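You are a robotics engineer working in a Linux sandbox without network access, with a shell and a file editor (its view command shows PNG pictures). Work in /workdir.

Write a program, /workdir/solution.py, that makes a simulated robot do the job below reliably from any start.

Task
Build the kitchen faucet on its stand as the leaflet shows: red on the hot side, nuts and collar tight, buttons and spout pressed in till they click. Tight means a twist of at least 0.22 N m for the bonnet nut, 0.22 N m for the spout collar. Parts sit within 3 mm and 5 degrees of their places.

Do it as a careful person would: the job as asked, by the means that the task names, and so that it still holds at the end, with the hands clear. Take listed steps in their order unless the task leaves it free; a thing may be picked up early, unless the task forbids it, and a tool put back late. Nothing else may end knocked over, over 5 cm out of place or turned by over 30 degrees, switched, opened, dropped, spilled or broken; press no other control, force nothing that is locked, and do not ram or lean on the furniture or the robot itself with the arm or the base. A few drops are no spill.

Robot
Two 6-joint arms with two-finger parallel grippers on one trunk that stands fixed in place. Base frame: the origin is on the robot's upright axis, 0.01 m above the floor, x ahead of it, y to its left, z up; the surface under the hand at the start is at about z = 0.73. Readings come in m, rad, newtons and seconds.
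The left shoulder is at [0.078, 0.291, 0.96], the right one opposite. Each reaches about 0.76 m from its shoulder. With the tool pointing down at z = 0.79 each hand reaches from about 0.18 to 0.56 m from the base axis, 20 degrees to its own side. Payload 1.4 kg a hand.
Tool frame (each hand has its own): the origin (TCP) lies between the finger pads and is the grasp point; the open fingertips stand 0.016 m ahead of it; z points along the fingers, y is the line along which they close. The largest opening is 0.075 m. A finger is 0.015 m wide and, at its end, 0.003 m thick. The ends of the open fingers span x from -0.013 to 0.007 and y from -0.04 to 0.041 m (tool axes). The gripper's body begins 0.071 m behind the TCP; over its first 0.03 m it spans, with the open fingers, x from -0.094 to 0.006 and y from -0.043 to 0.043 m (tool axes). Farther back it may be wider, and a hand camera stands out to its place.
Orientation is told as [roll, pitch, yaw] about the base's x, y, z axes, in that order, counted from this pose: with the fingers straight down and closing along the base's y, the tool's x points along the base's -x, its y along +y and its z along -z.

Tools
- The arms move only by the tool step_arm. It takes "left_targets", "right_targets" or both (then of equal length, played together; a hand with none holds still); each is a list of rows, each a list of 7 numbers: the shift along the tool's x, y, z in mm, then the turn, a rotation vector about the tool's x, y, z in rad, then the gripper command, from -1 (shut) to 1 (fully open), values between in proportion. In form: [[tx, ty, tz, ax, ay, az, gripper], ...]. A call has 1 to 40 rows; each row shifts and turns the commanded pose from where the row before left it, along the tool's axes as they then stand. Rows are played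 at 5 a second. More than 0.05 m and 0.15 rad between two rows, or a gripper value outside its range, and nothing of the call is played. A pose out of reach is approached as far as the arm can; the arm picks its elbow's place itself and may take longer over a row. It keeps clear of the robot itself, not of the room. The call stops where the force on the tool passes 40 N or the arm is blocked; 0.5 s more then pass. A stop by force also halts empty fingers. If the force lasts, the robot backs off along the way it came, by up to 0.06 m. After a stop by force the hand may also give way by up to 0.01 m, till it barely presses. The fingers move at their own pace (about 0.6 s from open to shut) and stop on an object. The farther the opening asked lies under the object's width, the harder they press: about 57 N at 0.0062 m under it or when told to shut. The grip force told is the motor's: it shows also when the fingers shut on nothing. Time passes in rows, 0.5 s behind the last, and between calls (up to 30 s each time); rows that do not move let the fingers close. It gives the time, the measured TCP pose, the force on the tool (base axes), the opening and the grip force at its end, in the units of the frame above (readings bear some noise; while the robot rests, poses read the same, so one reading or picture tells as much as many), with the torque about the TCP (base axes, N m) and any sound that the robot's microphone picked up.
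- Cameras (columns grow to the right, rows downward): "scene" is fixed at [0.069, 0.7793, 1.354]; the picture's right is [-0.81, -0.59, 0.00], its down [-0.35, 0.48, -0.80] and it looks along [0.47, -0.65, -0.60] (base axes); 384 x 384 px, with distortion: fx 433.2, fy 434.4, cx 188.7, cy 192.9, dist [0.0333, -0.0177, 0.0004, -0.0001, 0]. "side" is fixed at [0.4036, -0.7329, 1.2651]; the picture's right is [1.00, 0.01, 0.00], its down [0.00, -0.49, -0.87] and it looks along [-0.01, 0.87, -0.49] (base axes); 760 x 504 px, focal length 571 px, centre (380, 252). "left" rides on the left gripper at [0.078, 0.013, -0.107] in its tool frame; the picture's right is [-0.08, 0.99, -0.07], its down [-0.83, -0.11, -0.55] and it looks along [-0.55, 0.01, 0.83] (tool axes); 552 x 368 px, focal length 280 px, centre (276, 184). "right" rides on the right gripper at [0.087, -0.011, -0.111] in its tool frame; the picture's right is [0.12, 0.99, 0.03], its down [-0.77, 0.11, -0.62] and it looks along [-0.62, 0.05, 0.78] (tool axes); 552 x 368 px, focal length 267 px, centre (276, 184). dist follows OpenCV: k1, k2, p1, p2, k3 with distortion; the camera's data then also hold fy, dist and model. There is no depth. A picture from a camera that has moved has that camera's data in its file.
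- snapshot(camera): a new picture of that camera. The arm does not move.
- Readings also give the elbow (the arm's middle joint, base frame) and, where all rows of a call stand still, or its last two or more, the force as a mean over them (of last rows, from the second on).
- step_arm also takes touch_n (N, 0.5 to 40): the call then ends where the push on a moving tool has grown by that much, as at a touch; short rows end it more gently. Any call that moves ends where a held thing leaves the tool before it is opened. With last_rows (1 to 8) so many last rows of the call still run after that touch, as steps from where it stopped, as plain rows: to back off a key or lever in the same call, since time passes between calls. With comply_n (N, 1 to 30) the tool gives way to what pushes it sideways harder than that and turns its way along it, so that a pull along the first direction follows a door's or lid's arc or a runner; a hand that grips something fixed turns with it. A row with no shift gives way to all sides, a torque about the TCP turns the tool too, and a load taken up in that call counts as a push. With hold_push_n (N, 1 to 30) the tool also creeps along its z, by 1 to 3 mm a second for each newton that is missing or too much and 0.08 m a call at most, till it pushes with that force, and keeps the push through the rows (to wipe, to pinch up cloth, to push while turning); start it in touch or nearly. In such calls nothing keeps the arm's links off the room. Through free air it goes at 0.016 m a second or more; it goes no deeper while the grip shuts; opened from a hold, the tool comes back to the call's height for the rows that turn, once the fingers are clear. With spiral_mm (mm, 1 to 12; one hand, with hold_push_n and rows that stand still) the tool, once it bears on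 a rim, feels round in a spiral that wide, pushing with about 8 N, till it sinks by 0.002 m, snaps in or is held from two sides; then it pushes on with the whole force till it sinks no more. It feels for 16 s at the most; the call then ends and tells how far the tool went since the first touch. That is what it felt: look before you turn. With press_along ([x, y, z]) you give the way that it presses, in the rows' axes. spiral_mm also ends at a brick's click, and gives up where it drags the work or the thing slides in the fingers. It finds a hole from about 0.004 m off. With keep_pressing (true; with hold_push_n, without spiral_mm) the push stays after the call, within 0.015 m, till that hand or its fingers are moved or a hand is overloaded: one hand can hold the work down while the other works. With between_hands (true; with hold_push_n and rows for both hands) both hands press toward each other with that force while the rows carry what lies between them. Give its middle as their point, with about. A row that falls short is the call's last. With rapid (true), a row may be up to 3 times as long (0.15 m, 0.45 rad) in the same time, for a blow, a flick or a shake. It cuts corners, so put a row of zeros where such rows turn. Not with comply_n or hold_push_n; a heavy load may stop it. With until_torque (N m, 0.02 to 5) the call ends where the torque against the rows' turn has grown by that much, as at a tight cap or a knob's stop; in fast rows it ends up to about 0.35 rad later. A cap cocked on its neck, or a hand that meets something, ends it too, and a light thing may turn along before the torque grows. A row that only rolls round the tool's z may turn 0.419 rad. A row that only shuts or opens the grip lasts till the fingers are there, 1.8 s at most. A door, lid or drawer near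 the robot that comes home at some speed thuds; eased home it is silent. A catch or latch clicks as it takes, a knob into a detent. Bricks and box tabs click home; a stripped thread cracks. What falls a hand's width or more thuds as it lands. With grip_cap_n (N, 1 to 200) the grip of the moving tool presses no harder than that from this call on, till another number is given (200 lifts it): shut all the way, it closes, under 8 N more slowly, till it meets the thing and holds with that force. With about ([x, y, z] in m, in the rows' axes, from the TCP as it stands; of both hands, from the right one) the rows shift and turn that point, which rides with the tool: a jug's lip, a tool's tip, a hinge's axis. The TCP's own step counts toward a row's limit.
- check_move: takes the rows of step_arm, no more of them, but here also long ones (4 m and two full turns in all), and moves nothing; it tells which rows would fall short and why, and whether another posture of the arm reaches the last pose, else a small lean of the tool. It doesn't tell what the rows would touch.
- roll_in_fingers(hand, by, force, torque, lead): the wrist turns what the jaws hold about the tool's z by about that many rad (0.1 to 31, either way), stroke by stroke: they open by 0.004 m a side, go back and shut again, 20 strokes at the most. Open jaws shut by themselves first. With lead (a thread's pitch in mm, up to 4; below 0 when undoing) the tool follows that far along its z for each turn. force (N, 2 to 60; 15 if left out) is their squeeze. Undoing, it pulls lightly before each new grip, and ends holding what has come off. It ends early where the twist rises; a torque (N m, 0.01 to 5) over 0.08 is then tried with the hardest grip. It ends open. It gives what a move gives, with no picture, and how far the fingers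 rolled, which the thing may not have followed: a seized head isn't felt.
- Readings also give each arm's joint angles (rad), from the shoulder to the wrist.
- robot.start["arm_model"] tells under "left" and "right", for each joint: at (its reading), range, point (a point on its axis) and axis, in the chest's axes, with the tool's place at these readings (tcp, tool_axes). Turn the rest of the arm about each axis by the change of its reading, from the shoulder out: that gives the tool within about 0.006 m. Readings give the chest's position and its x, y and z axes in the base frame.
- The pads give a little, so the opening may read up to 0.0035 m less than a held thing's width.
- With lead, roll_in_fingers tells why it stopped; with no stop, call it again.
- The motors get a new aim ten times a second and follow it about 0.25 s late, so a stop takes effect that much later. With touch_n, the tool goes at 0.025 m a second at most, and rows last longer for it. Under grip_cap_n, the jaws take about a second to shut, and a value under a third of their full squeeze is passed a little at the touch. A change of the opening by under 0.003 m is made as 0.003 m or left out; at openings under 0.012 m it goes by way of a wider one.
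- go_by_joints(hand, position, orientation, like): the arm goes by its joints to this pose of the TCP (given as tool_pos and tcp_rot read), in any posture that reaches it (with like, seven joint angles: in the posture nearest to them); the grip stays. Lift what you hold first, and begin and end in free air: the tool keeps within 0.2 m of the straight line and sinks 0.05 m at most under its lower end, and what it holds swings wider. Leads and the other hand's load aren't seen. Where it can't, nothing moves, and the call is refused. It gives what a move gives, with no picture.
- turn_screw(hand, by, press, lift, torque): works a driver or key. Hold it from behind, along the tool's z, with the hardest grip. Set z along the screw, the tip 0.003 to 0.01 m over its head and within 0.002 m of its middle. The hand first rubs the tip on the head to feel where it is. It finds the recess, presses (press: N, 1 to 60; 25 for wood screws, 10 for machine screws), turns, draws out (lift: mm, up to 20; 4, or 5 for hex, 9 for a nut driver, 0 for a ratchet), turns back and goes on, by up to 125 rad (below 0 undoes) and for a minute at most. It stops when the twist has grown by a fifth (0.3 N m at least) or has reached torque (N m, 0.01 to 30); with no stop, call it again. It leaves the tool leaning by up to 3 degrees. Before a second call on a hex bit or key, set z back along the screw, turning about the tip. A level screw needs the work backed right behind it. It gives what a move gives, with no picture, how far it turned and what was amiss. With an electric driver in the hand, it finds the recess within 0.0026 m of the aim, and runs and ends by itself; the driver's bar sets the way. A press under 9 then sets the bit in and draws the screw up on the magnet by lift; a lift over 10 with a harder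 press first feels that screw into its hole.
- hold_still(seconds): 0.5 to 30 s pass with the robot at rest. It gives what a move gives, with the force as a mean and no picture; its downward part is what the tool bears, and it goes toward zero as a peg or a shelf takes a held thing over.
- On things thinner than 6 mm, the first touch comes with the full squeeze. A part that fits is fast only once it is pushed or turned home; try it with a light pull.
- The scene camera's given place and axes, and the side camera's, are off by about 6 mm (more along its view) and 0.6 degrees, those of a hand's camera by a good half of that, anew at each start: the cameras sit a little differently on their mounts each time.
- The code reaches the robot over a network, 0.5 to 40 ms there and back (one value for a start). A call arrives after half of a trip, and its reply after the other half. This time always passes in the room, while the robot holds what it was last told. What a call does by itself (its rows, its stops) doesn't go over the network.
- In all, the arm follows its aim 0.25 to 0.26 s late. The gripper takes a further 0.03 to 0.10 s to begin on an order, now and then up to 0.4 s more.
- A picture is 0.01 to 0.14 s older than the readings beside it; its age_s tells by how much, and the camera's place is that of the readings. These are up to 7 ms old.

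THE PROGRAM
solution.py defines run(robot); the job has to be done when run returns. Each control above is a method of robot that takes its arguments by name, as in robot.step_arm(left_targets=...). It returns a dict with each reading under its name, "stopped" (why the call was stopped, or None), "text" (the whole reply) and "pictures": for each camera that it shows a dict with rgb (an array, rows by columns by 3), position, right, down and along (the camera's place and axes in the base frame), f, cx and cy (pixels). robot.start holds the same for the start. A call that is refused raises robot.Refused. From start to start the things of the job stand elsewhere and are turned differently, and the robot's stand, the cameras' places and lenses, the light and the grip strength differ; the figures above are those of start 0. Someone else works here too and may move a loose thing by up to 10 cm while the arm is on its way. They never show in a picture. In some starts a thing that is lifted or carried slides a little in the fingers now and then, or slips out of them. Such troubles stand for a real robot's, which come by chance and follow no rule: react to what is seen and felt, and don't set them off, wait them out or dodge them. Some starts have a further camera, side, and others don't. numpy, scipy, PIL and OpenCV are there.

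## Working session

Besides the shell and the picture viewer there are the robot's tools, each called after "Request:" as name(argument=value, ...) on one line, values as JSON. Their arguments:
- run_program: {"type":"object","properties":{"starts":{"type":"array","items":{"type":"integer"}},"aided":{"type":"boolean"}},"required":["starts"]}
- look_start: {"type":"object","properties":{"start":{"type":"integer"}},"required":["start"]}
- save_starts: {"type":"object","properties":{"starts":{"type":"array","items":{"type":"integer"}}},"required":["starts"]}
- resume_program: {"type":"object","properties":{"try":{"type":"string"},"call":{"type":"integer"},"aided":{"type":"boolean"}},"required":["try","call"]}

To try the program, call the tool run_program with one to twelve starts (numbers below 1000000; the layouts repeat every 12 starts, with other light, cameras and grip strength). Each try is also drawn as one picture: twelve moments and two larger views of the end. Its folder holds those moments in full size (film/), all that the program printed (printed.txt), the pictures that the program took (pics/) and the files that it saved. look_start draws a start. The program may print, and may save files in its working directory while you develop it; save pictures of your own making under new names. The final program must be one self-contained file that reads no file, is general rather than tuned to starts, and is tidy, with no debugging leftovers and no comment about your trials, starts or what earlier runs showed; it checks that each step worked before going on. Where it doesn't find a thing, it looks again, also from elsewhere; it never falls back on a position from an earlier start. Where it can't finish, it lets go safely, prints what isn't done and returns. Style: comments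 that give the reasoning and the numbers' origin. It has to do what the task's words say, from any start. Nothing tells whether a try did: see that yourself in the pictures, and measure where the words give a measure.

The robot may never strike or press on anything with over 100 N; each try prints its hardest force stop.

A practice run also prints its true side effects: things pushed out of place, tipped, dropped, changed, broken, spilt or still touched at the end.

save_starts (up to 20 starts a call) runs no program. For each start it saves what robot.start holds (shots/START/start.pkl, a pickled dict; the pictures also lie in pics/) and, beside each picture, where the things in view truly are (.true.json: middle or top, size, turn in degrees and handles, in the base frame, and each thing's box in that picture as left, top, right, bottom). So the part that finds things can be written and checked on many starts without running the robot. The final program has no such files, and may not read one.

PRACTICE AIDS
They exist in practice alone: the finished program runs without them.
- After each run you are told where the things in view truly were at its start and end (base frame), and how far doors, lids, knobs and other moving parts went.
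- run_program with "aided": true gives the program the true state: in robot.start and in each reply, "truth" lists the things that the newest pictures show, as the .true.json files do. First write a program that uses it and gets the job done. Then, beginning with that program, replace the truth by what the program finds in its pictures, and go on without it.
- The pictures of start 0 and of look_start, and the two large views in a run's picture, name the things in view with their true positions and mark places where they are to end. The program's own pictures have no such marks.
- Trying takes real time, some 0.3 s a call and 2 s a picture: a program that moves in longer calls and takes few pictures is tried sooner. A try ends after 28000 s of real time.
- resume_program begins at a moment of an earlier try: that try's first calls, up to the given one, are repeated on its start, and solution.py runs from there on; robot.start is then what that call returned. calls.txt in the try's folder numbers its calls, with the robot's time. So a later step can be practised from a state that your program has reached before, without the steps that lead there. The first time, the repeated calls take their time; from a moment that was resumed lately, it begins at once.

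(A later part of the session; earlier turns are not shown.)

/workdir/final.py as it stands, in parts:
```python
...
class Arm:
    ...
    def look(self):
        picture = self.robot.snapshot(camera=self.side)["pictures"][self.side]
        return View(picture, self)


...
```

```bash
cd /workdir; cat src/85_fitting.py; ls runs | tail; ls runs/056_start138/pics | tail -40; cat runs/056_start138/printed.txt
```

```text
# ---------------------------------------------------------------------------------------------
# Fitting a part to the stand
# ---------------------------------------------------------------------------------------------

# Heights of a part's underside (mm over the table), found by touch: when it is home, when it
# clears all that is built, and at each edge on which it can come to rest between the two.
HEIGHTS = {"plate": (SLAB, RIM, [RIM]), "cartridge": (48, RIM, [RIM]),
           "nut": (59, 109, [88, 73.5]), "collar": (54, RIM, [RIM]), "bell": (54, 109, [77]),
           "lever": (87.7, 109, [109, 101]), "button": (104, 109, [109]),
           "spout": (54, 80, [78])}
PUSHED, CLICKING = ("cartridge", "button", "spout"), ("button", "spout")
THREAD = 5  # mm that a nut or collar stands above its seat before it is turned
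TIGHT = 0.22  # N m, as the task asks
WRIST_FRICTION = 0.17  # N m, the most by which the twist reads too high


class Seat:
    """A part's place on the stand: on the side +1 or -1 of its middle (0)."""

    def __init__(self, scene, kind, colour, side):
        self.scene, self.name, self.side = scene, (kind, colour), side
        self.part, self.clicks = None, sum(arm.clicks for arm in scene.arms)
        home, clear, edges = HEIGHTS[kind]
        self.clear, self.edges = clear - home, np.array(edges) - home
        self.on_stand = pose(np.array([0, side * PITCH, home]) * MM * scene.size,
                             UP * side * np.pi / 2 * (kind == "lever"))  # levers point outward
        self.pose = scene.stand.pose @ self.on_stand
        self.rise, self.looks, self.begun = (self.clear + 13) * MM, 0, False

    @property
    def clicked(self):
        return sum(arm.clicks for arm in self.scene.arms) > self.clicks

    def bears(self, part):
        return norm((part.place - self.pose[:3, 3])[:2]) < 6 * MM

    def inspect(self, lenience):
        """Finds the part on the seat, at any height and turn, in views from the side, where its
        height shows best. Returns those views."""
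        scene, part = self.scene, self.part
        views = look_at(scene, part.at(self.pose).middle + 5 * MM * UP,
                        2 if part.kind in ("plate", "spout") or lenience == 1 else 1, slope=55)
        stand = copy(scene.stand)
        for view in views:  # each is put right by the stand
            stand.pose = scene.stand.pose
            fit(stand, [view], spread(3, 2.5, 0.6, 0.4), [part])
            view.pose = scene.stand.pose @ inv(stand.pose) @ view.pose
        # A lever's handle is easily mistaken for the plate's edges, so its last turn is favoured.
        turn, fits = yaw_of(inv(self.pose) @ part.pose), []
        heights = np.arange(0, self.edges[0] + 3, 3) * MM
        for options in ([(0, 0)], product(heights, [0]), product(heights, yaws_of(part.kind))):
            way = likeliest([part.at(lifted(self.pose, height) @ spin(2, turn + more))
                             for height, more in options], views, [scene.stand])
            merit = fit_loose(way, views, spread(0.5, 3.5, 1.5, 4), [scene.stand])
            fits.append((merit - 0.04 * abs(yaw_of(inv(part.pose) @ way.pose)), merit, way))
        merit, seen = max(fits, key=FIRST)[1:]
        [note(view, seen, scene.stand) for view in views]
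        dbg(f'SIDE {merit:.2f}', gap(self.pose, seen.pose) * 1000, truth(part))
        if merit < lenience * LEAST_MERIT[part.kind]:
            scene.lose(part)
            raise Trouble(f"the {part} is not seen on its seat")
        part.pose, self.looks = seen.pose, self.looks + 1
        return views

    def is_filled(self):
        """Whether the part is home, by its click or its height, and turned the right way; if so,
        it counts as a piece of the stand from now on. One that looks a little off each time it
        has been fitted is only seen so."""
        scene, part, home = self.scene, self.part, self.part.at(self.pose)
        if not (part.kind == "button" and self.clicked):
            views = self.inspect(0.8)
            grace = 0.5 * min(self.looks, 3)
            low = gap(self.pose, part.pose)[2] < (1.8 + grace) * MM
            turn = yaw_of(inv(self.pose) @ part.pose)
            askew = part.kind in ("lever", "spout") and abs(turn) > np.radians(2.5 + grace)
            if askew or not (self.clicked if part.kind in CLICKING else low):
                return False
            # It has a millimetre of play, which would mislead later looks at the stand.
            home.pose = self.pose @ spin(2, turn)
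            fit(home, views, spread(0.7, 0.1, 0.1, 1), [scene.stand])
            dbg('HOME', gap(self.pose, home.pose) * 1000)
        part.pose = home.pose
        scene.shift(part, fitted=True)
        return True

    def reopen(self):
        """Makes the fitted part a thing of its own again, to be checked but not to be lifted."""
        self.scene.shift(self.part, fitted=False)
        self.rise = 0


class Fitting:
    """Brings a held part to its seat, by sight (one picture shows both) and then by feel.

    Heights are in mm above the seat."""

    def __init__(self, seat, arm):
        self.seat, self.arm, self.grip = seat, arm, arm.grip
        self.strokes, seat.begun = 0, True
        self.built = seat.scene.stand
        self.part, self.stand = arm.load, self.built.at(self.built.pose)
        self.mm = MM * self.part.size
        self.period = None if self.part.kind == "spout" else PERIODS.get(self.part.kind)
        self.can_push = abs(self.grip.tilt) < 0.65  # else the soft wrist bends away
        # By how many mm the part is farther off than it looks: wide ones look a little near,
        # and of thin ones a picture tells least.
        self.farther, self.doubt = (1.5, 1.2) if self.grip.width > 0.03 else (0.5, 2.0)

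    def goal(self, height):
        """The part's pose at a height, in the nearest of its equal turns."""
        T = self.stand.pose @ self.seat.on_stand @ pose(UP * height * self.mm)
        return T @ spin(2, self.turn - wrap(self.turn, self.period) if self.period else self.turn)

    @property
    def turn(self):
        return yaw_of(inv(self.stand.pose @ self.seat.on_stand) @ self.part.pose)

    @property
    def height(self):
        return (inv(self.goal(0)) @ self.part.pose)[2, 3] / self.mm

    def sight_stand(self, view):
        """The readings place the stand only to some millimetres, and differently by posture."""
        anew = self.built.at(self.built.pose)
        fit(anew, [view], spread(3, 2.5, 0.6, 0.4), [self.part])
        merit, self.stand = max([(fit(stand, [view], spread(1.3, 1, 0.4, 0.3), [self.part]), stand)
                                 for stand in (self.stand, anew)], key=FIRST)
        return merit

    def look(self):
        if not self.arm.holds:
            raise Trouble(f"the {self.part} has slipped")
        view = self.arm.look()
        merit = sight_held(self.arm, view, [self.stand])
        stand_merit = self.sight_stand(view)
        note(view, self.part, self.stand)
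        self.sight = unit(self.part.place - view.eye)
        self.part.pose = moved(self.part.pose, self.sight * self.farther * MM)
        self.hold = inv(view.tool) @ self.part.pose
        dbg(f'  look {merit:.2f} {stand_merit:.2f} h {self.height:.1f}', gap(self.part.pose, self.goal(self.height))[:2] * 1000, (gap(self.part.pose, self.goal(self.height))[3:] * 1000).astype(int))

    def learn(self, farther, doubt):
        """Takes in a measurement, good to so many mm, of how much farther off the part is."""
        share = self.doubt ** 2 / (self.doubt ** 2 + doubt ** 2)
        self.farther, self.doubt = self.farther + share * farther, doubt * np.sqrt(share)
        self.part.pose = moved(self.part.pose, self.sight * share * farther * MM)
        self.hold = inv(self.arm.tool) @ self.part.pose

    def look_across(self):
        """The other hand's camera tells how far off the part is."""
        scene, bulk = self.seat.scene, bulk_of(self.arm)
        scene.things += [bulk, self.part]
        try:
            views = look_at(scene, self.part.place, 2, slope=60, across=self.sight)
        finally:
            del scene.things[-2:]
        self.look()
        along = np.r_[self.sight * 3 * MM, 0, 0, 0]
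        for view in views:
            stand, seen = self.built.at(self.built.pose), copy(self.part)
            stand_merit = fit(stand, [view], spread(3, 2.5, 0.6, 0.4), [bulk, seen])
            view.pose = self.stand.pose @ inv(stand.pose) @ view.pose
            merit = fit(seen, [view], np.outer(along, along) + spread(0.5, 0.5, 0.7, 1),
                        [bulk, self.stand])
            note(view, seen, self.stand); dbg(f'ACROSS {merit:.2f} {stand_merit:.2f}', round(self.farther, 1), gap(self.part.pose, seen.pose) * 1000, round((seen.place - self.part.place) @ self.sight / MM, 1), round(unit(seen.place - view.eye) @ self.sight, 2))
            if merit > 0.8 * LEAST_MERIT[seen.kind]:
                self.learn((seen.place - self.part.place) @ self.sight / MM,
                           0.7 / norm(np.cross(self.sight, unit(seen.place - view.eye))))

    def move(self, height, pace=0.5):
        self.arm.follow(self.arm.line(self.goal(height) @ inv(self.hold)), pace=pace)
        self.look()

    def arc(self):
        """The part's shift and turn as the shoulder alone lifts it, and the shoulder's turn,
        per metre of height. One joint moves much more truly than six."""
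        way = jacobian(self.arm.base, self.arm.q, self.part.place)[:, 1]
        return way / way[2], np.eye(6)[1] / way[2]

    def aim(self, edge):
        """Holds the part where the shoulder alone will lower it past an edge."""
        play = 0.9 if self.part.kind in ("nut", "bell", "lever") else 0.55
        for _ in range(10):
            arc = self.arc()[0]
            miss = gap(self.part.pose, self.goal(edge)) + arc * 5 * MM
            allowed = gauge(play, 3, 1.2, 0.3 if self.part.kind == "plate" else 1.5) \
                @ (np.eye(6) - np.outer(arc * [1, 1, 0, 1, 1, 1], np.eye(6)[2]))
            if within(allowed, miss):
                return
            if within(gauge(7, 7, 3, 3), miss):
                steer(self.arm, self.part.place, miss, allowed)
                self.look()
            else:
                self.move(edge + 7)

    def dip(self, height):
        """Lowers the part toward a height with the shoulder alone."""
        arm, turn = self.arm, self.arc()[1] * (height - self.height) * self.mm
        rest = arm.rest(arm.motors)
        arm.play([rest + t * turn + lead * np.sign(turn) for t in np.linspace(0.2, 1, 5)
                  for lead in (BREAKAWAY, FRICTION / 2)])
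        self.look()

    def touched(self, edge):
        """The part rests on an edge, so its height is known, and with that how far off it is."""
        self.learn(np.clip(edge - self.height, -4, 4) / self.sight[2], 1 / abs(self.sight[2]))

    def feel(self, force=2.5, strokes=16):
        """Slides the part to and fro under a light push, mostly along the line of sight and
        ever wider, till it seems to sink. The wrist does it in single pulses, whose lead follows
        from how far the last ones got."""
        arm, kind, middle = self.arm, self.part.kind, self.goal(self.height)
        along, start, q = unit(self.sight * [1, 1, 0]), arm.motors, arm.q
        down = arm.effort(q, -UP * force, self.part.place)
        down[1] = FRICTION[1] + max(down[1], -4 * MM * self.arc()[1][1])
        ease = (down + 1.4 * FRICTION) * np.eye(6)[1]
        twist = 0.06 * (kind in ("cartridge", "lever"))  # these are keyed
        J = jacobian(arm.base, q, self.part.place) * [0, 0, 0, 1, 1, 1]
        lifts = J[2]  # what the shoulder has to make up for, or the part would jam
        J = (J - np.outer(self.arc()[0], lifts))[[0, 1, 5]]
        J[2] *= bool(self.period)
        leads = np.full((2, 6), 0.025 + 0.012 * force) * [1, 1, 1, 1, 1, 0.4]
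        for k in range(self.strokes, self.strokes + strokes):
            spoke = 1.8 * along * np.cos(2.75 * k) + 0.9 * np.cross(UP, along) * np.sin(2.75 * k)
            spoke *= min(1 + k / 25, 2.5) * MM
            goal = moved(middle, np.r_[spoke, UP * twist * np.sin(1.1 * k)])
            miss = gap(forward(arm.base, q + arm.motors - start) @ self.hold, goal)
            dbg('   feel', (miss - gap(middle, goal))[[0, 1, 2, 5]] * 1000, (leads[:, 3:].ravel() * 1000).astype(int))
            if miss[2] > 2.5 * MM:
                break
            change, before = np.linalg.pinv(J) @ miss[[0, 1, 5]], arm.motors
            used = np.array([change < -0.0015, change > 0.0015])
            rest = arm.rest(np.r_[start[:3], before[3:]]) + down
            eased = rest - ease * (lifts @ change < -0.1 * norm(miss[:2]))
            arm.play([eased, eased + 2 * change + np.diff(leads * used, axis=0)[0], rest + change])
            lack = (change - arm.motors + before) * np.sign(change)
            leads = np.clip(leads + used * np.clip(1.5 * lack, -0.015, 0.015), 0.015, 0.13)
            self.strokes += 1
        self.look()

    def press(self, force):
        arm = self.arm
        rest, lead = arm.rest(arm.motors), arm.effort(arm.q, -UP * force, self.part.place)
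        with suppress(Trouble):  # a stop on force: the look tells how far it got
            arm.play([rest + lead * t for t in np.linspace(0, 1, 9)[1:]])
        arm.relax()
        self.look()
        dbg('PRESS', force, round(self.height, 1), truth(self.part))

    def pass_edge(self, edge):
        """True if the part gets past an edge. A push fit goes no farther by itself, so there
        only a push tells."""
        pushed, kind = self.part.kind in PUSHED, self.part.kind
        past = edge - min(9 if kind == "cartridge" and self.can_push else 3, 0.55 * edge)
        if self.height > edge + 9:
            self.move(edge + 3)
        lowest = np.inf
        for felt in range(6):
            if self.height > past:
                self.dip(edge - 7)
                dbg('DIP', edge, round(self.height - edge, 1), round(self.farther, 1), truth(self.part))
            # One that stops too high is aimed wrongly, and a push would tip it in the fingers.
            if pushed and past < self.height < edge + 2 + felt:
                self.press(min(24 + 7 * felt, 38) if self.can_push else 6)
            if self.height < past or self.seat.clicked:
                return True
            if felt > 1 and self.height > lowest - 0.8:
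                break
            if not felt:
                self.touched(edge)
            lowest = min(lowest, self.height)
            self.feel()
            dbg('FELT', edge, round(self.height - edge, 1), round(self.farther, 1), truth(self.part))
        return self.height < past

    def enter(self):
        """Gets the part past the edges on which it may come to rest."""
        seat = self.seat
        self.look()
        if self.height < seat.edges[-1] - 3:
            return
        if self.height > seat.clear > seat.edges[0]:
            settle(self.arm, self.goal(seat.clear + 8) @ inv(self.hold), gauge(2, 6, 1.5, 3), 3)
        for again in range(4):
            self.aim(seat.edges[0])
            if again or self.part.kind == "spout":  # that one is seen level, so no touch tells
                self.look_across()
                self.aim(seat.edges[0])
            if all(self.pass_edge(edge) for edge in seat.edges):
                return
            self.move(seat.edges[0] + 8)
        raise Trouble(f"the {self.part} does not go on")

    def square_up(self):
        """Sets the part upright and turns it the right way. False if the arm does not go so far."""
        for left in range(4, -1, -1):
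            turn = wrap(self.turn, PERIODS.get(self.part.kind, 1e-9))
            upright = self.goal(self.height)
            upright = upright @ spin(2, yaw_of(inv(upright) @ self.part.pose))
            lean = norm(gap(upright, self.part.pose)[3:]) * (left > 2)
            poses = upright @ spin(2, np.linspace(0, -turn, 9)[1:])
            q = inverse(self.arm.base, poses @ inv(self.hold))
            q = q[np.minimum.accumulate(self.arm.slack(q)) > 0]
            if max(abs(turn), 0.7 * lean) < np.radians(1.5) or not len(q) or not left:
                return abs(turn) < np.radians(3)
            self.arm.follow(q, pace=0.4)
            self.look()
            dbg('SWING', round(np.degrees(self.turn), 1), truth(self.part))

    def home(self):
        """Takes the part the rest of the way down, or as far as its thread."""
        kind = self.part.kind
        end = THREAD * (kind in THREADED)
        for _ in range(4):
            if kind != "cartridge" and self.height > end + 6:
                self.move(max(end - 2, self.height - 15), pace=0.3)
        if kind == "spout" and self.height > 12:  # let go there, it would topple
            raise Trouble("the spout does not sink into the collar")
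        if kind in PUSHED and not self.can_push:
            return
        for again, force in enumerate((28, 35, 42) if kind in PUSHED else (8, 10, 12)):
            if again and kind != "spout":
                self.strokes = 0
                self.feel(6, 6)
            if (again or kind in PERIODS) and not self.square_up() and kind == "spout":
                return
            self.press(force)
            if self.seat.clicked if kind in CLICKING else self.height < end + 2.2:
                return
        if kind in CLICKING or self.height > end + 7:
            raise Trouble(f"the {self.part} does not go home")

    def sight_fitted(self):
        """Looks at the part, out of the fingers, on its seat's axis."""
        view, heights = self.arm.look(), np.arange(THREAD + 1)
        self.part.pose = self.goal(self.height)
        self.sight_stand(view)
        wholes = [self.stand.carrying(self.part.at(self.goal(height))) for height in heights]
        best = np.argmax([fit(whole, [view], spread(0.7, 0.7, 0.2, 0.2)) for whole in wholes])
        self.stand.pose = wholes[best].pose
        self.part.pose = self.goal(heights[best])
        note(view, self.part, self.stand); dbg(f'  fitted h {self.height:.0f}', truth(self.part))

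    def regrip(self):
        """Takes the part anew, with the hand turned back as far as it has room to go. Returns
        the aims for a clockwise stroke."""
        arm = self.arm
        arm.relax()
        arm.set_grip(self.grip.width + 0.012)
        if not arm.aim_known:
            arm.fix_aim()
        turns = spin(2, np.arange(-24, 25) * 0.13 + arm.q[0])

        def tools(axis):
            return axis @ spin(2, -yaw_of(axis)) @ turns @ self.grip.tool

        skin = hand_skin(arm, round(arm.width / MM))
        room = self.seat.scene.clearance(np.array(
            [apply(tool, skin[skin[:, 2] < -0.045]) for tool in tools(self.seat.pose)]))
        q = inverse(arm.base, tools(self.goal(np.clip(self.height, 0, THREAD))))
        runs = ndimage.label((arm.slack(q) > 0.13) & (room > 0.01))[0]
        if np.sum(runs > 0) < 5:
            raise Trouble(f"there is no room to turn the {self.part}")
        now = np.nanargmin(np.where(runs, norm(q - arm.q), np.nan))
        end, begin = np.flatnonzero(runs == runs[now])[[0, -1]]
        arm.follow(q[now:begin + 1])
        self.sight_fitted()
        stroke = tools(self.part.pose)[end:begin + 1][::-1]
        settle(arm, stroke[0], gauge(1.5, 2, 1.5, 5), 4)
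        arm.set_grip(0, grip_cap_n=200)
        q = inverse(arm.base, stroke)
        q = q[np.isfinite(q).all(axis=1)]
        return arm.aims_along(arm.motors + q - q[:1])

    def tighten(self):
        """The thread has three turns; a stroke makes up to half of one. Each begins with a short
        turn and a pause, in which the twist is read. Where the twist rises later on, the stroke
        stops, since turning on would roll the fingers off the part."""
        arm = self.arm
        arm.load = None
        for _ in range(40):
            aims = self.regrip() + arm.effort(arm.q, -UP * 3) * [1, 1, 1, 0, 0, 0]
            for k in range(min(3, len(aims))):
                arm.play(aims[[k, k, k]])
                dbg('TWIST', k, arm.twist, (arm.aim - arm.motors) * 1000, arm.width)
                if arm.twist > TIGHT + WRIST_FRICTION:
                    print(f"The {self.part} is tight at {arm.twist:.2f} N m.")
                    return
                if arm.twist < WRIST_FRICTION:
                    break
            with suppress(Trouble):
                arm.play(np.r_[aims[k + 1:], aims[-1:]], until_torque=TIGHT)
        raise Trouble(f"the {self.part} does not get tight")

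    def finish(self):
        """Fits the part and lets go of it."""
        self.enter()
        self.home()
        if self.part.kind in THREADED:
            self.tighten()
        self.part.pose = self.built.pose @ inv(self.stand.pose) @ self.goal(self.height)
        self.seat.scene.things.append(self.part)
        let_go(self.arm)

052_start140
052_start145
053_start120
054_start120
055_start120
056_start138
056_start139
056_start141
056_start143
056_start144
922_left.json
922_left.png
929_left.json
929_left.png
933_left.json
933_left.png
937_left.json
937_left.png
939_left.json
939_left.png
941_left.json
941_left.png
944_left.json
944_left.png
951_left.json
951_left.png
954_left.json
954_left.png
959_left.json
959_left.png
961_left.json
961_left.png
964_left.json
964_left.png
971_left.json
971_left.png
974_left.json
974_left.png
979_left.json
979_left.png
981_left.json
981_left.png
984_left.json
984_left.png
992_left.json
992_left.png
994_left.json
994_left.png
997_left.json
997_left.png
The nut is tight at 0.46 N m.
The nut is tight at 0.69 N m.
The collar is tight at 0.81 N m.
Stopped, since it does not go home. Not fitted: lever, lever, red button, blue button, spout.
```

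View /workdir/runs/056_start138/film.png

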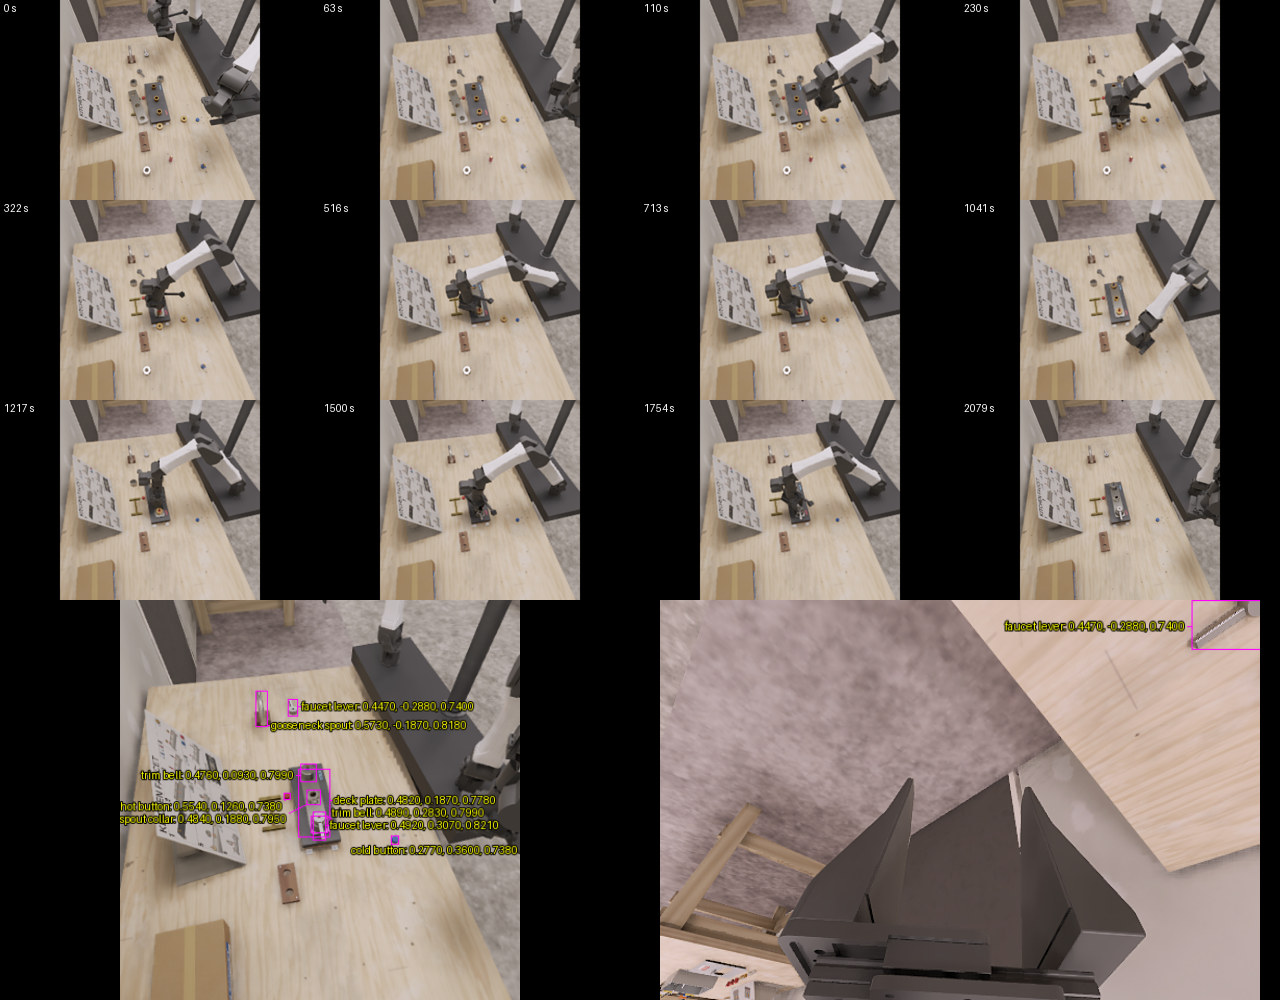

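```bash
cd /workdir; cat src/90_job.py; ls runs/056_start144; cat runs/056_start144/printed.txt; tail -3 runs/056_start144/calls.txt; cat /tmp/m.py
```

```text
# ---------------------------------------------------------------------------------------------
# The job
# ---------------------------------------------------------------------------------------------

# The leaflet's steps as (kind, colour, side), with +1 for the hot side.
STEPS = [("plate", None, 0), ("cartridge", "red", 1), ("cartridge", "blue", -1),
         ("nut", None, 1), ("nut", None, -1), ("collar", None, 0),
         ("bell", None, 1), ("bell", None, -1), ("lever", None, 1), ("lever", None, -1),
         ("button", "red", 1), ("button", "blue", -1), ("spout", None, 0)]
# A fit or a plan that has nothing to go on ends in one of the latter two.
FAILURES = (Trouble, ValueError, IndexError)
MOST_FAILURES = 8  # at one step


def survey(arms):
    """Calibrates the arms and finds the things; each one found improves the calibration."""
    try:
        scene = Scene(arms, sweep(arms, 0))
    except Trouble as trouble:
        print(f"Looking again, since {trouble}.")
        scene = Scene(arms, sweep(arms, 3))
    for _ in range(2):
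        scene.find(scene.views)
        scene.adjust()
    scene.find_tall_things()
    seek_out(scene, scene.views, TABLE_AREA, 6)
    del scene.wanted["strip", None]  # only wanted as a look-alike of the parts
    scene.things += [under for thing in scene.things for under in scene.support(thing)]
    scene.find_tall_things()
    scene.find_table_spots()
    return scene


def locate(seat):
    """The part for a seat. One that got lost is sought on the seat, where it was last, and
    then everywhere."""
    def seek_on_seat():
        with suppress(Trouble):
            seat.inspect(1)
            scene.things.append(seat.part)

    scene, views = seat.scene, []
    lost = scene.last_seen.get(seat.name)
    if seat.begun and seat.name in scene.missing:
        seat.begun = False
        seek_on_seat()
    if lost and seat.name in scene.missing:
        seek_out(scene, views, lost.place[:2] + [[-0.18], [0.18]], 3)
    if seat.name in scene.missing:
        seek_out(scene, views, TABLE_AREA, 8)
    if seat.part and seat.name in scene.missing:
        seek_on_seat()
    parts = [thing for thing in scene.things if thing.name == seat.name]
    if not parts:
        raise Trouble(f"the {seat.name[0]} is not to be found")
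    return max(parts, key=lambda part: (seat.bears(part),
                                        seat.side * scene.stand.local(part.place)[1]))


AWKWARD = 5  # the cost from which on it may pay to move a part before it is fitted


def make_way(scene, cost_now, limit):
    """Turns the spout in its block if that brings some cost under a limit."""
    best = (limit, None)
    for spout in [thing for thing in scene.things if thing.kind == "spout" and not thing.fallen]:
        stands = spout.pose
        for turn in np.radians([45, -45, 70, -70, 25, -25]):
            spout.pose = goal = stands @ spin(2, turn)
            then = cost_now(best[0])
            spout.pose = stands
            if then < best[0]:
                cost, arm, grip = plan_carry(scene, spout, stands, goal, 0, False, True, 80)
                best = min(best, (then + cost / 4, arm, spout, grip, turn), key=FIRST)
    if best[1]:
        dbg('MAKE WAY', round(best[0], 1), best[1].side, round(np.degrees(best[3].tilt)), np.degrees(best[4]))
        swivel(scene, *best[1:])
    return bool(best[1])


def set_free(scene, part):
    """Makes room round a part that is hard to take. False if there is no need or no way."""
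    cost = min(ease_of(scene, part, part.pose), 40)
    if cost < AWKWARD + 2:
        return False
    if make_way(scene, lambda limit: ease_of(scene, part, part.pose, limit), cost - 4):
        return True
    if part.kind in ("cartridge", "plate"):  # the one would topple, the other leave its rest
        return False
    then, arm, tool, shift = plan_slide(scene, part, cost - 4)
    if cost > 20 and then > AWKWARD + 2 and make_way(
            scene, lambda limit: plan_slide(scene, part, limit)[0], min(then - 1, cost - 4)):
        return True
    if not arm:
        return False
    dbg('FREE', round(then, 1), arm.side, round(np.degrees(np.arccos(-tool[2, 2]))), shift * 1000, bend_of(inverse(arm.base, tool)).round(2))
    slide(scene, arm, part, tool, shift)
    return True


def relay(seat, part, cost):
    """Moves a part to a place from which either hand can fit it at less than that cost."""
    scene = seat.scene
    nearest = [min(scene.arms, key=lambda arm: norm(arm.foot - place))
               for place in (part.place, seat.pose[:3, 3])]
    for place in free_places(scene, part, nearest, 3):
        first, arm, grip = plan_carry(scene, part, part.pose, place, 0.03, False)
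        if arm:
            there = best_turn(scene, arm, part, place, grip, 0.03, False)[1] @ inv(grip.tool)
            second = plan_carry(scene, part, there, seat.pose, seat.rise)[0]
            if first + second < cost - 2.5:
                dbg('RELAY', place[:2, 3] * 1000, arm.side, round(np.degrees(grip.tilt)), round(first, 1), round(second, 1))
                pick_up(scene, arm, part, grip)
                set_down(scene, arm, place)
                return True
    return False


def set_upright(scene, part):
    """Turns a fallen part toward upright. How it then lies remains to be seen."""
    cost, arm, grip, goal = plan_righting(scene, part)
    if not arm:
        scene.lose(part)
        raise Trouble(f"no hand can set the fallen {part} up")
    dbg('RIGHTING', part, round(cost, 1), arm.side, round(np.degrees(grip.tilt)), round(np.degrees(np.arccos(goal[0][2, 2]))), goal[0][:2, 3] * 1000)
    pick_up(scene, arm, part, grip)
    set_down(scene, arm, *goal)
    scene.lose(part)


def take(seat):
    """Gets the seat's part into a hand, on or over the seat. Returns the arm, or nothing if
    the part was only brought nearer."""
    scene, fine = seat.scene, seat.name[0] != "spout"  # the spout is turned once it stands
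    for arm in scene.arms:
        if arm.load:
            sight_grip(arm)
            break
    else:
        part = seat.part = locate(seat)
        if part.fallen and part.kind != "spout":  # that one stands nowhere but in its seat
            return set_upright(scene, part)
        rise, fine = (0.01, True) if seat.bears(part) else (seat.rise, fine)

        def plan(limit):
            return plan_carry(scene, part, part.pose, seat.pose, rise, fine, limit=limit)

        cost, arm, grip = plan(60)
        dbg('PART', part, round(cost, 1), arm and (arm.side, round(np.degrees(grip.tilt))))
        if part.fallen and not arm:
            return set_upright(scene, part)
        if cost > AWKWARD and part.kind == "spout":
            if make_way(scene, lambda limit: plan(limit)[0], min(cost, 40) - 4):
                return None
        elif cost > AWKWARD and not seat.bears(part):
            if set_free(scene, part) or relay(seat, part, cost):
                return None
        if not arm:
            scene.lose(part)  # its place may be misjudged, so it is sought anew
            raise Trouble(f"no hand can take the {part} where it is")
        if seat.bears(part):
            grasp(scene, arm, part, grip)
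            return arm
        pick_up(scene, arm, part, grip)
    hover(scene, arm, seat.pose, seat.rise, fine)
    return arm


def recover(seat, keep_hold):
    """After a failed step: draws the hands clear and notes if the part's place is unknown.
    A part that is not to be kept in the hand is set down; the spout stands best in the collar."""
    scene, part = seat.scene, seat.part
    stays = not seat.rise or part and part.kind == "spout" and not keep_hold \
        and norm(gap(part.pose, seat.pose)[:3]) < 0.015
    for arm in scene.arms:
        if arm.load and arm.width > 2 * MM and not stays:
            arm.follow([raised(arm, arm.q, seat.rise * t) for t in (0.25, 0.5, 0.75, 1)], pace=0.4)
            places = [] if keep_hold and arm.holds else free_places(scene, part, [arm], 3)
            as_held = [part.laid(FINGERS_DOWN @ arm.hold, T[:3, 3]).pose for T in places]
            for goal in places * (part.kind != "spout") + as_held:
                with suppress(Trouble):
                    return set_down(scene, arm, goal)
            return
        if not arm.parked:
            let_go(arm)
    if part and part not in scene.things:
        scene.lose(part)


def install(seat):
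    """Fits a seat's part until it is seen to be home; one that is there already is checked."""
    failures, placed = 0, bool(seat.part)
    for _ in range(14):
        try:
            if placed and seat.is_filled():
                return
            placed = arm = take(seat)
            if arm:
                Fitting(seat, arm).finish()
        except FAILURES as trouble:
            failures, placed = failures + 1, False
            dbg('TROUBLE', trouble if isinstance(trouble, Trouble) else traceback.format_exc())
            if failures == MOST_FAILURES:
                raise
            print(f"Trying again, since {trouble}.")
            with suppress(*FAILURES):
                recover(seat, keep_hold=failures % 2 or seat.name[0] == "spout")
    raise Trouble("it does not go home")


def run(robot):
    arms, seat, done = [Arm(robot, side) for side in ("left", "right")], None, 0
    try:
        scene = survey(arms)
        hot, seats = scene.hot_side(), {}
        for kind, colour, side in STEPS:
            seat = seats[kind, side] = Seat(scene, kind, colour, side * hot)
            dbg(keep(scene, n=done, hot=hot))
            install(seat)
            if kind == "button":  # pressing it can turn its lever, which has some play
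                seat = seats["lever", side]
                seat.reopen()
                install(seat)
            done += 1
    except FAILURES as trouble:
        left = ", ".join(f"{colour or ''} {kind}".strip() for kind, colour, _ in STEPS[done:])
        print(f"Stopped, since {trouble}. Not fitted: {left}.")
        if seat:
            with suppress(*FAILURES):
                recover(seat, keep_hold=False)
    else:
        print("The faucet is built.")
    for arm in arms if seat else ():
        with suppress(*FAILURES):
            travel(scene, arm, arm.parking)
pics
printed.txt
solution.py
The nut is tight at 0.48 N m.
The nut is tight at 0.61 N m.
Heard: thud.
Trying again, since stopped in row 9 (left hand): the held thing left the tool; the commanded pose is now the measured one.
The collar is tight at 1.08 N m.
Trying again, since the bell is not where it was.
Heard: snap.
Heard: snap.
Trying again, since the spout does not sink into the collar.
Trying again, since the spout is not seen on its seat.
from dv import *
import os
run=sys.argv[1];F=sorted([f for f in os.listdir(f'runs/{run}/pics') if f.endswith('png')],key=lambda f:int(f.split('_')[0]))
F=[f for f in F if int(sys.argv[2])<=int(f.split('_')[0])<=int(sys.argv[3])];ims=[]
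for f in F:
    im=np.ascontiguousarray(cv2.imread(f'runs/{run}/pics/{f}')[::-1,::-1,::-1]);cv2.putText(im,f,(5,360),0,.6,(255,0,0),2);ims.append(im)
show(ims,int(sys.argv[4]),float(sys.argv[5]))tail: cannot open 'runs/056_start144/calls.txt' for reading: No such file or directory
```

```bash
cd /workdir; awk 'NR>=760' runs/056_start138/calls.txt | cut -c1-110 | grep -n "" | awk 'NR<12'; grep -c "" runs/056_start138/calls.txt; grep "snapshot\|grip_cap" runs/056_start138/calls.txt | awk '$1+0>700' | cut -c1-60 | tr '\n' ';' | sed 's/snapshot//g; s/  */ /g' | cut -c1-5000
```

```text
1:760 1498.0 s step_arm
2:761 1499.5 s step_arm
3:762 1500.6 s step_arm
4:763 1502.0 s step_arm
5:764 1503.5 s step_arm
6:765 1503.5 s snapshot
7:766 1505.7 s step_arm
8:767 1505.7 s snapshot
9:768 1508.0 s step_arm
10:769 1508.8 s step_arm
11:770 1508.8 s snapshot
1151
707 1402.0 s ;710 1413.0 s ;716 1424.5 s ;719 1428.0 s ;722 1431.8 s ;731 1452.7 s ;740 1469.6 s ;743 1473.4 s ;745 1480.3 s ;747 1482.4 s ;749 1484.2 s ;751 1486.9 s ;753 1489.5 s ;755 1491.9 s ;758 1494.8 s ;765 1503.5 s ;767 1505.7 s ;770 1508.8 s ;777 1517.3 s ;780 1520.2 s ;787 1531.5 s ;790 1537.2 s ;795 1547.9 s ;797 1550.2 s ;800 1553.2 s ;807 1561.6 s ;809 1564.1 s ;811 1566.4 s ;814 1569.7 s ;821 1581.4 s ;824 1587.7 s ;828 1596.4 s ;830 1597.9 s ;833 1601.0 s ;840 1612.8 s ;843 1619.1 s ;848 1629.5 s ;850 1630.9 s ;853 1633.9 s ;860 1642.2 s ;862 1644.6 s ;865 1647.6 s ;872 1659.7 s ;875 1665.9 s ;879 1674.8 s ;881 1676.2 s ;883 1678.5 s ;886 1681.5 s ;893 1693.1 s ;896 1699.3 s ;901 1709.9 s ;903 1711.4 s ;906 1714.5 s ;913 1725.9 s ;916 1732.0 s ;921 1742.9 s ;923 1744.3 s ;926 1747.3 s ;933 1755.8 s ;935 1758.2 s ;938 1761.2 s ;945 1772.7 s ;948 1778.8 s ;952 1787.8 s ;954 1789.4 s ;957 1792.4 s ;964 1800.9 s ;966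 1803.3 s ;969 1806.3 s ;976 1817.8 s ;979 1824.1 s ;983 1832.9 s ;985 1835.6 s ;987 1836.7 s ;990 1839.7 s ;997 1847.6 s ;999 1849.8 s ;1002 1852.8 s ;1009 1864.5 s ;1012 1870.5 s ;1019 1885.0 s ;1021 1887.3 s ;1024 1890.2 s ;1031 1899.1 s ;1033 1901.5 s ;1036 1904.8 s ;1043 1916.2 s ;1046 1922.3 s ;1050 1931.4 s ;1052 1933.7 s ;1055 1936.8 s ;1062 1948.4 s ;1065 1954.6 s ;1069 1964.6 s ;1071 1967.0 s ;1074 1969.9 s ;1081 1978.5 s ;1083 1980.9 s ;1086 1983.9 s ;1093 1992.3 s ;1095 1994.6 s ;1098 1997.5 s ;1105 2009.2 s ;1108 2015.1 s ;1114 2027.8 s ;1116 2030.1 s ;1119 2033.1 s ;1126 2041.3 s ;1128 2043.8 s ;1131 2046.7 s ;1138 2055.4 s ;1141 2058.4 s ;
```

```bash
cd /workdir; ./py /tmp/m.py 056_start138 765 833 4 0.75; cp v/a.png v/b.png; ls -l --time-style=full-iso runs/056_start144/pics | sort -k7 | tail -8; ls -l --time-style=full-iso runs/056_start1*/printed.txt;  ls -l --time-style=full-iso runs/056_start1*/solution.py; dmesg 2>/dev/null | tail -5
```

```text
-rw-r--r-- 1 agent agent    198 1970-01-01 00:00:00.000000000 +0000 987_right.json
-rw-r--r-- 1 agent agent 298827 1970-01-01 00:00:00.000000000 +0000 987_right.png
-rw-r--r-- 1 agent agent    199 1970-01-01 00:00:00.000000000 +0000 990_left.json
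-rw-r--r-- 1 agent agent 256113 1970-01-01 00:00:00.000000000 +0000 990_left.png
-rw-r--r-- 1 agent agent    196 1970-01-01 00:00:00.000000000 +0000 995_left.json
-rw-r--r-- 1 agent agent 260936 1970-01-01 00:00:00.000000000 +0000 995_left.png
-rw-r--r-- 1 agent agent    198 1970-01-01 00:00:00.000000000 +0000 998_right.json
-rw-r--r-- 1 agent agent 294695 1970-01-01 00:00:00.000000000 +0000 998_right.png
-rw-r--r-- 1 agent agent 187 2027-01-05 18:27:04.646255943 +0000 runs/056_start138/printed.txt
-rw-r--r-- 1 agent agent 153 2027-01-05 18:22:06.866245059 +0000 runs/056_start139/printed.txt
-rw-r--r-- 1 agent agent 153 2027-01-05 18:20:50.134242255 +0000 runs/056_start141/printed.txt
-rw-r--r-- 1 agent agent 326 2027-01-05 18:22:24.630245708 +0000 runs/056_start143/printed.txt
-rw-r--r-- 1 agent agent 422 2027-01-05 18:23:10.566247387 +0000 runs/056_start144/printed.txt
-rw-r--r-- 1 agent agent 138724 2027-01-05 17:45:23.154687240 +0000 runs/056_start138/solution.py
-rw-r--r-- 1 agent agent 138724 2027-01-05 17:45:24.228380596 +0000 runs/056_start139/solution.py
-rw-r--r-- 1 agent agent 138724 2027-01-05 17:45:47.254104543 +0000 runs/056_start141/solution.py
-rw-r--r-- 1 agent agent 138724 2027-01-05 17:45:23.689738438 +0000 runs/056_start143/solution.py
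-rw-r--r-- 1 agent agent 138724 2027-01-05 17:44:59.455972732 +0000 runs/056_start144/solution.py
```

View /workdir/v/b.png

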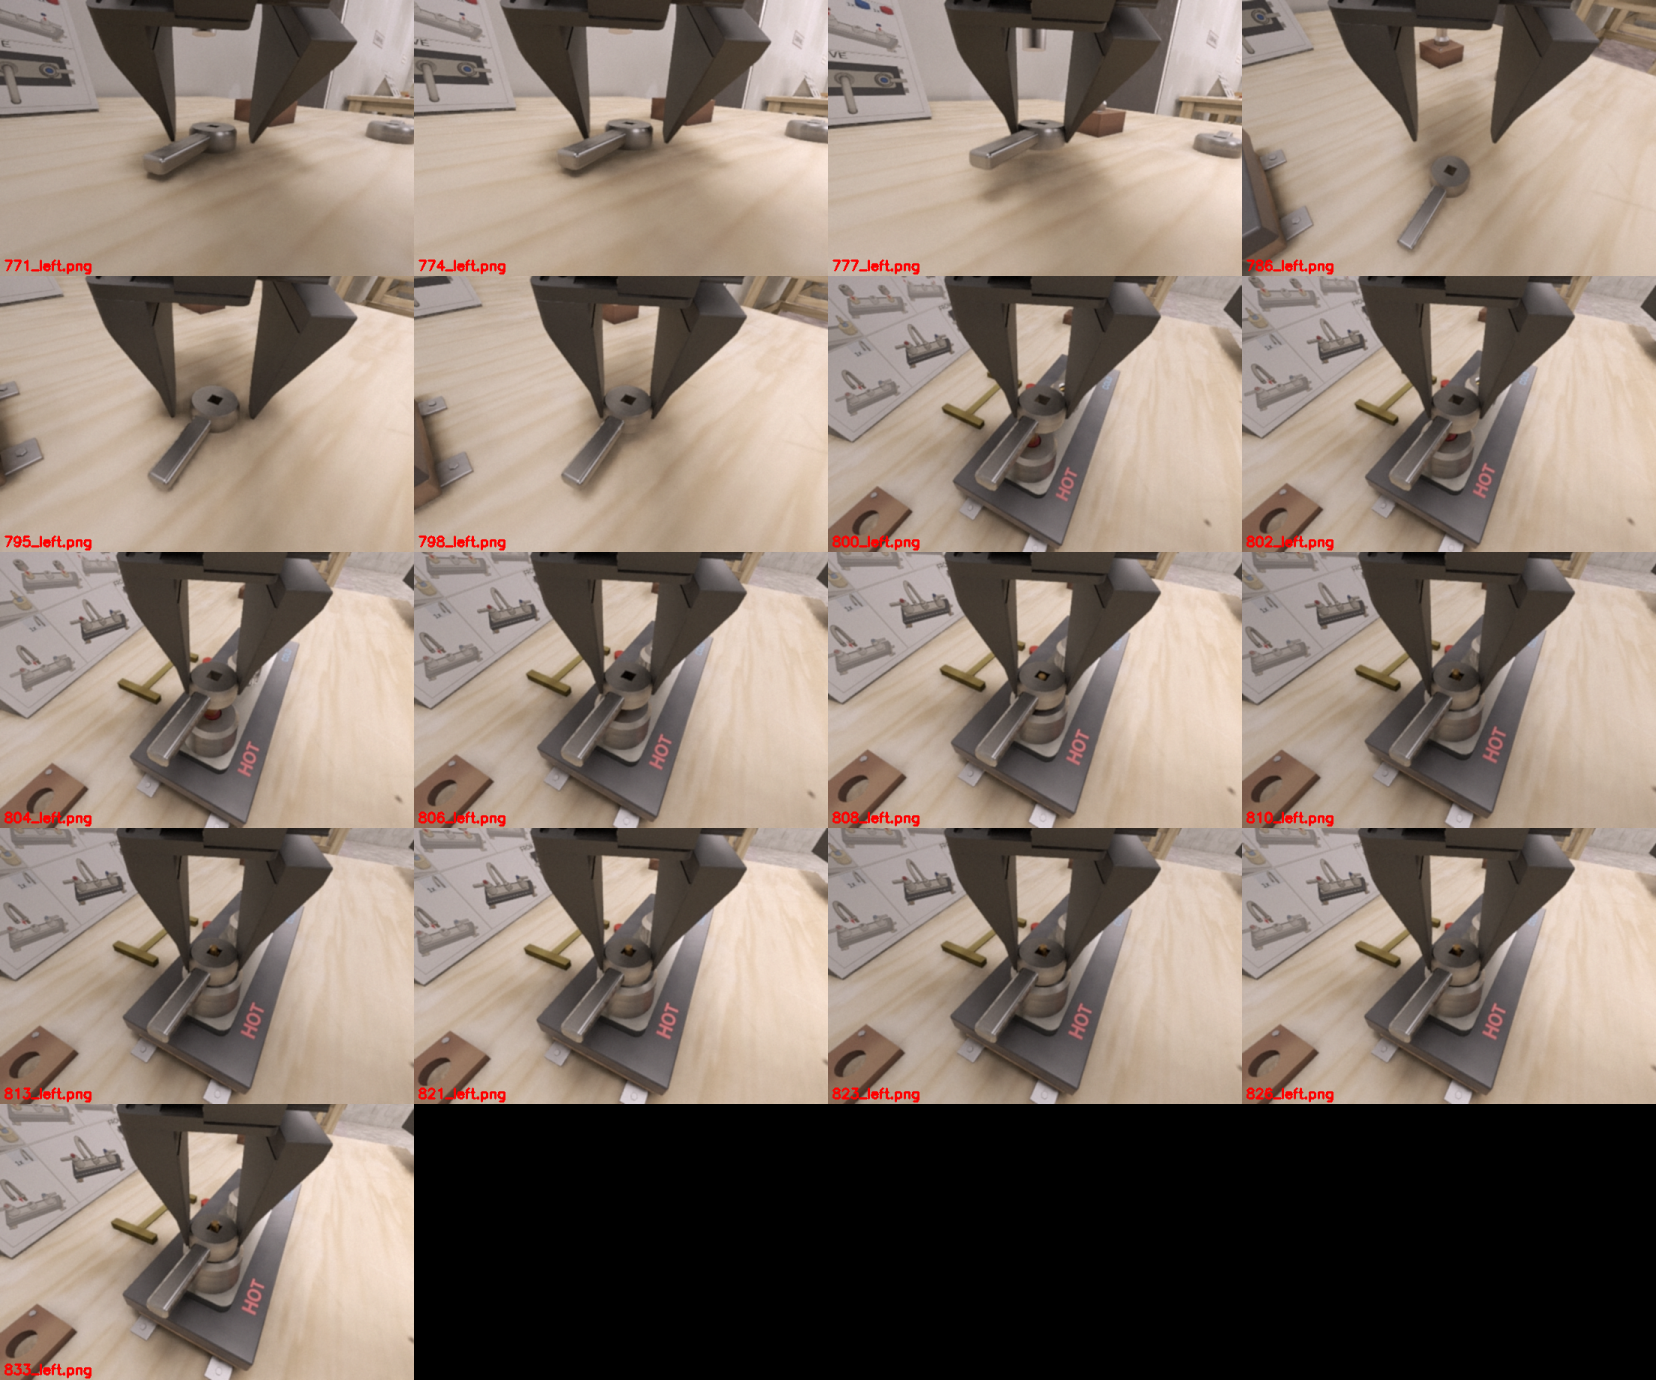

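```bash
cd /workdir; ./py /tmp/m.py 056_start138 834 935 5 0.6; cp v/a.png v/b.png; ls runs/056_start144/pics | grep png | sort -n | tail -60 | tr '\n' ' '
```

```text
875_left.png 878_left.png 881_left.png 888_left.png 893_right.png 901_right.png 904_right.png 907_right.png 912_right.png 914_right.png 916_right.png 918_right.png 920_right.png 922_right.png 924_right.png 926_right.png 928_right.png 930_right.png 933_left.png 938_left.png 941_right.png 943_right.png 945_right.png 947_right.png 949_right.png 951_right.png 953_right.png 955_right.png 957_right.png 959_right.png 961_right.png 963_right.png 967_right.png 969_right.png 971_right.png 973_right.png 975_right.png 977_right.png 979_right.png 983_right.png 985_right.png 987_right.png 990_left.png 995_left.png 998_right.png 1000_right.png 1003_right.png 1010_right.png 1013_right.png 1020_right.png 1023_right.png 1028_left.png 1031_left.png 1036_right.png 1042_left.png 1046_left.png 1051_right.png 1057_left.png 1060_left.png 1063_left.png 
```

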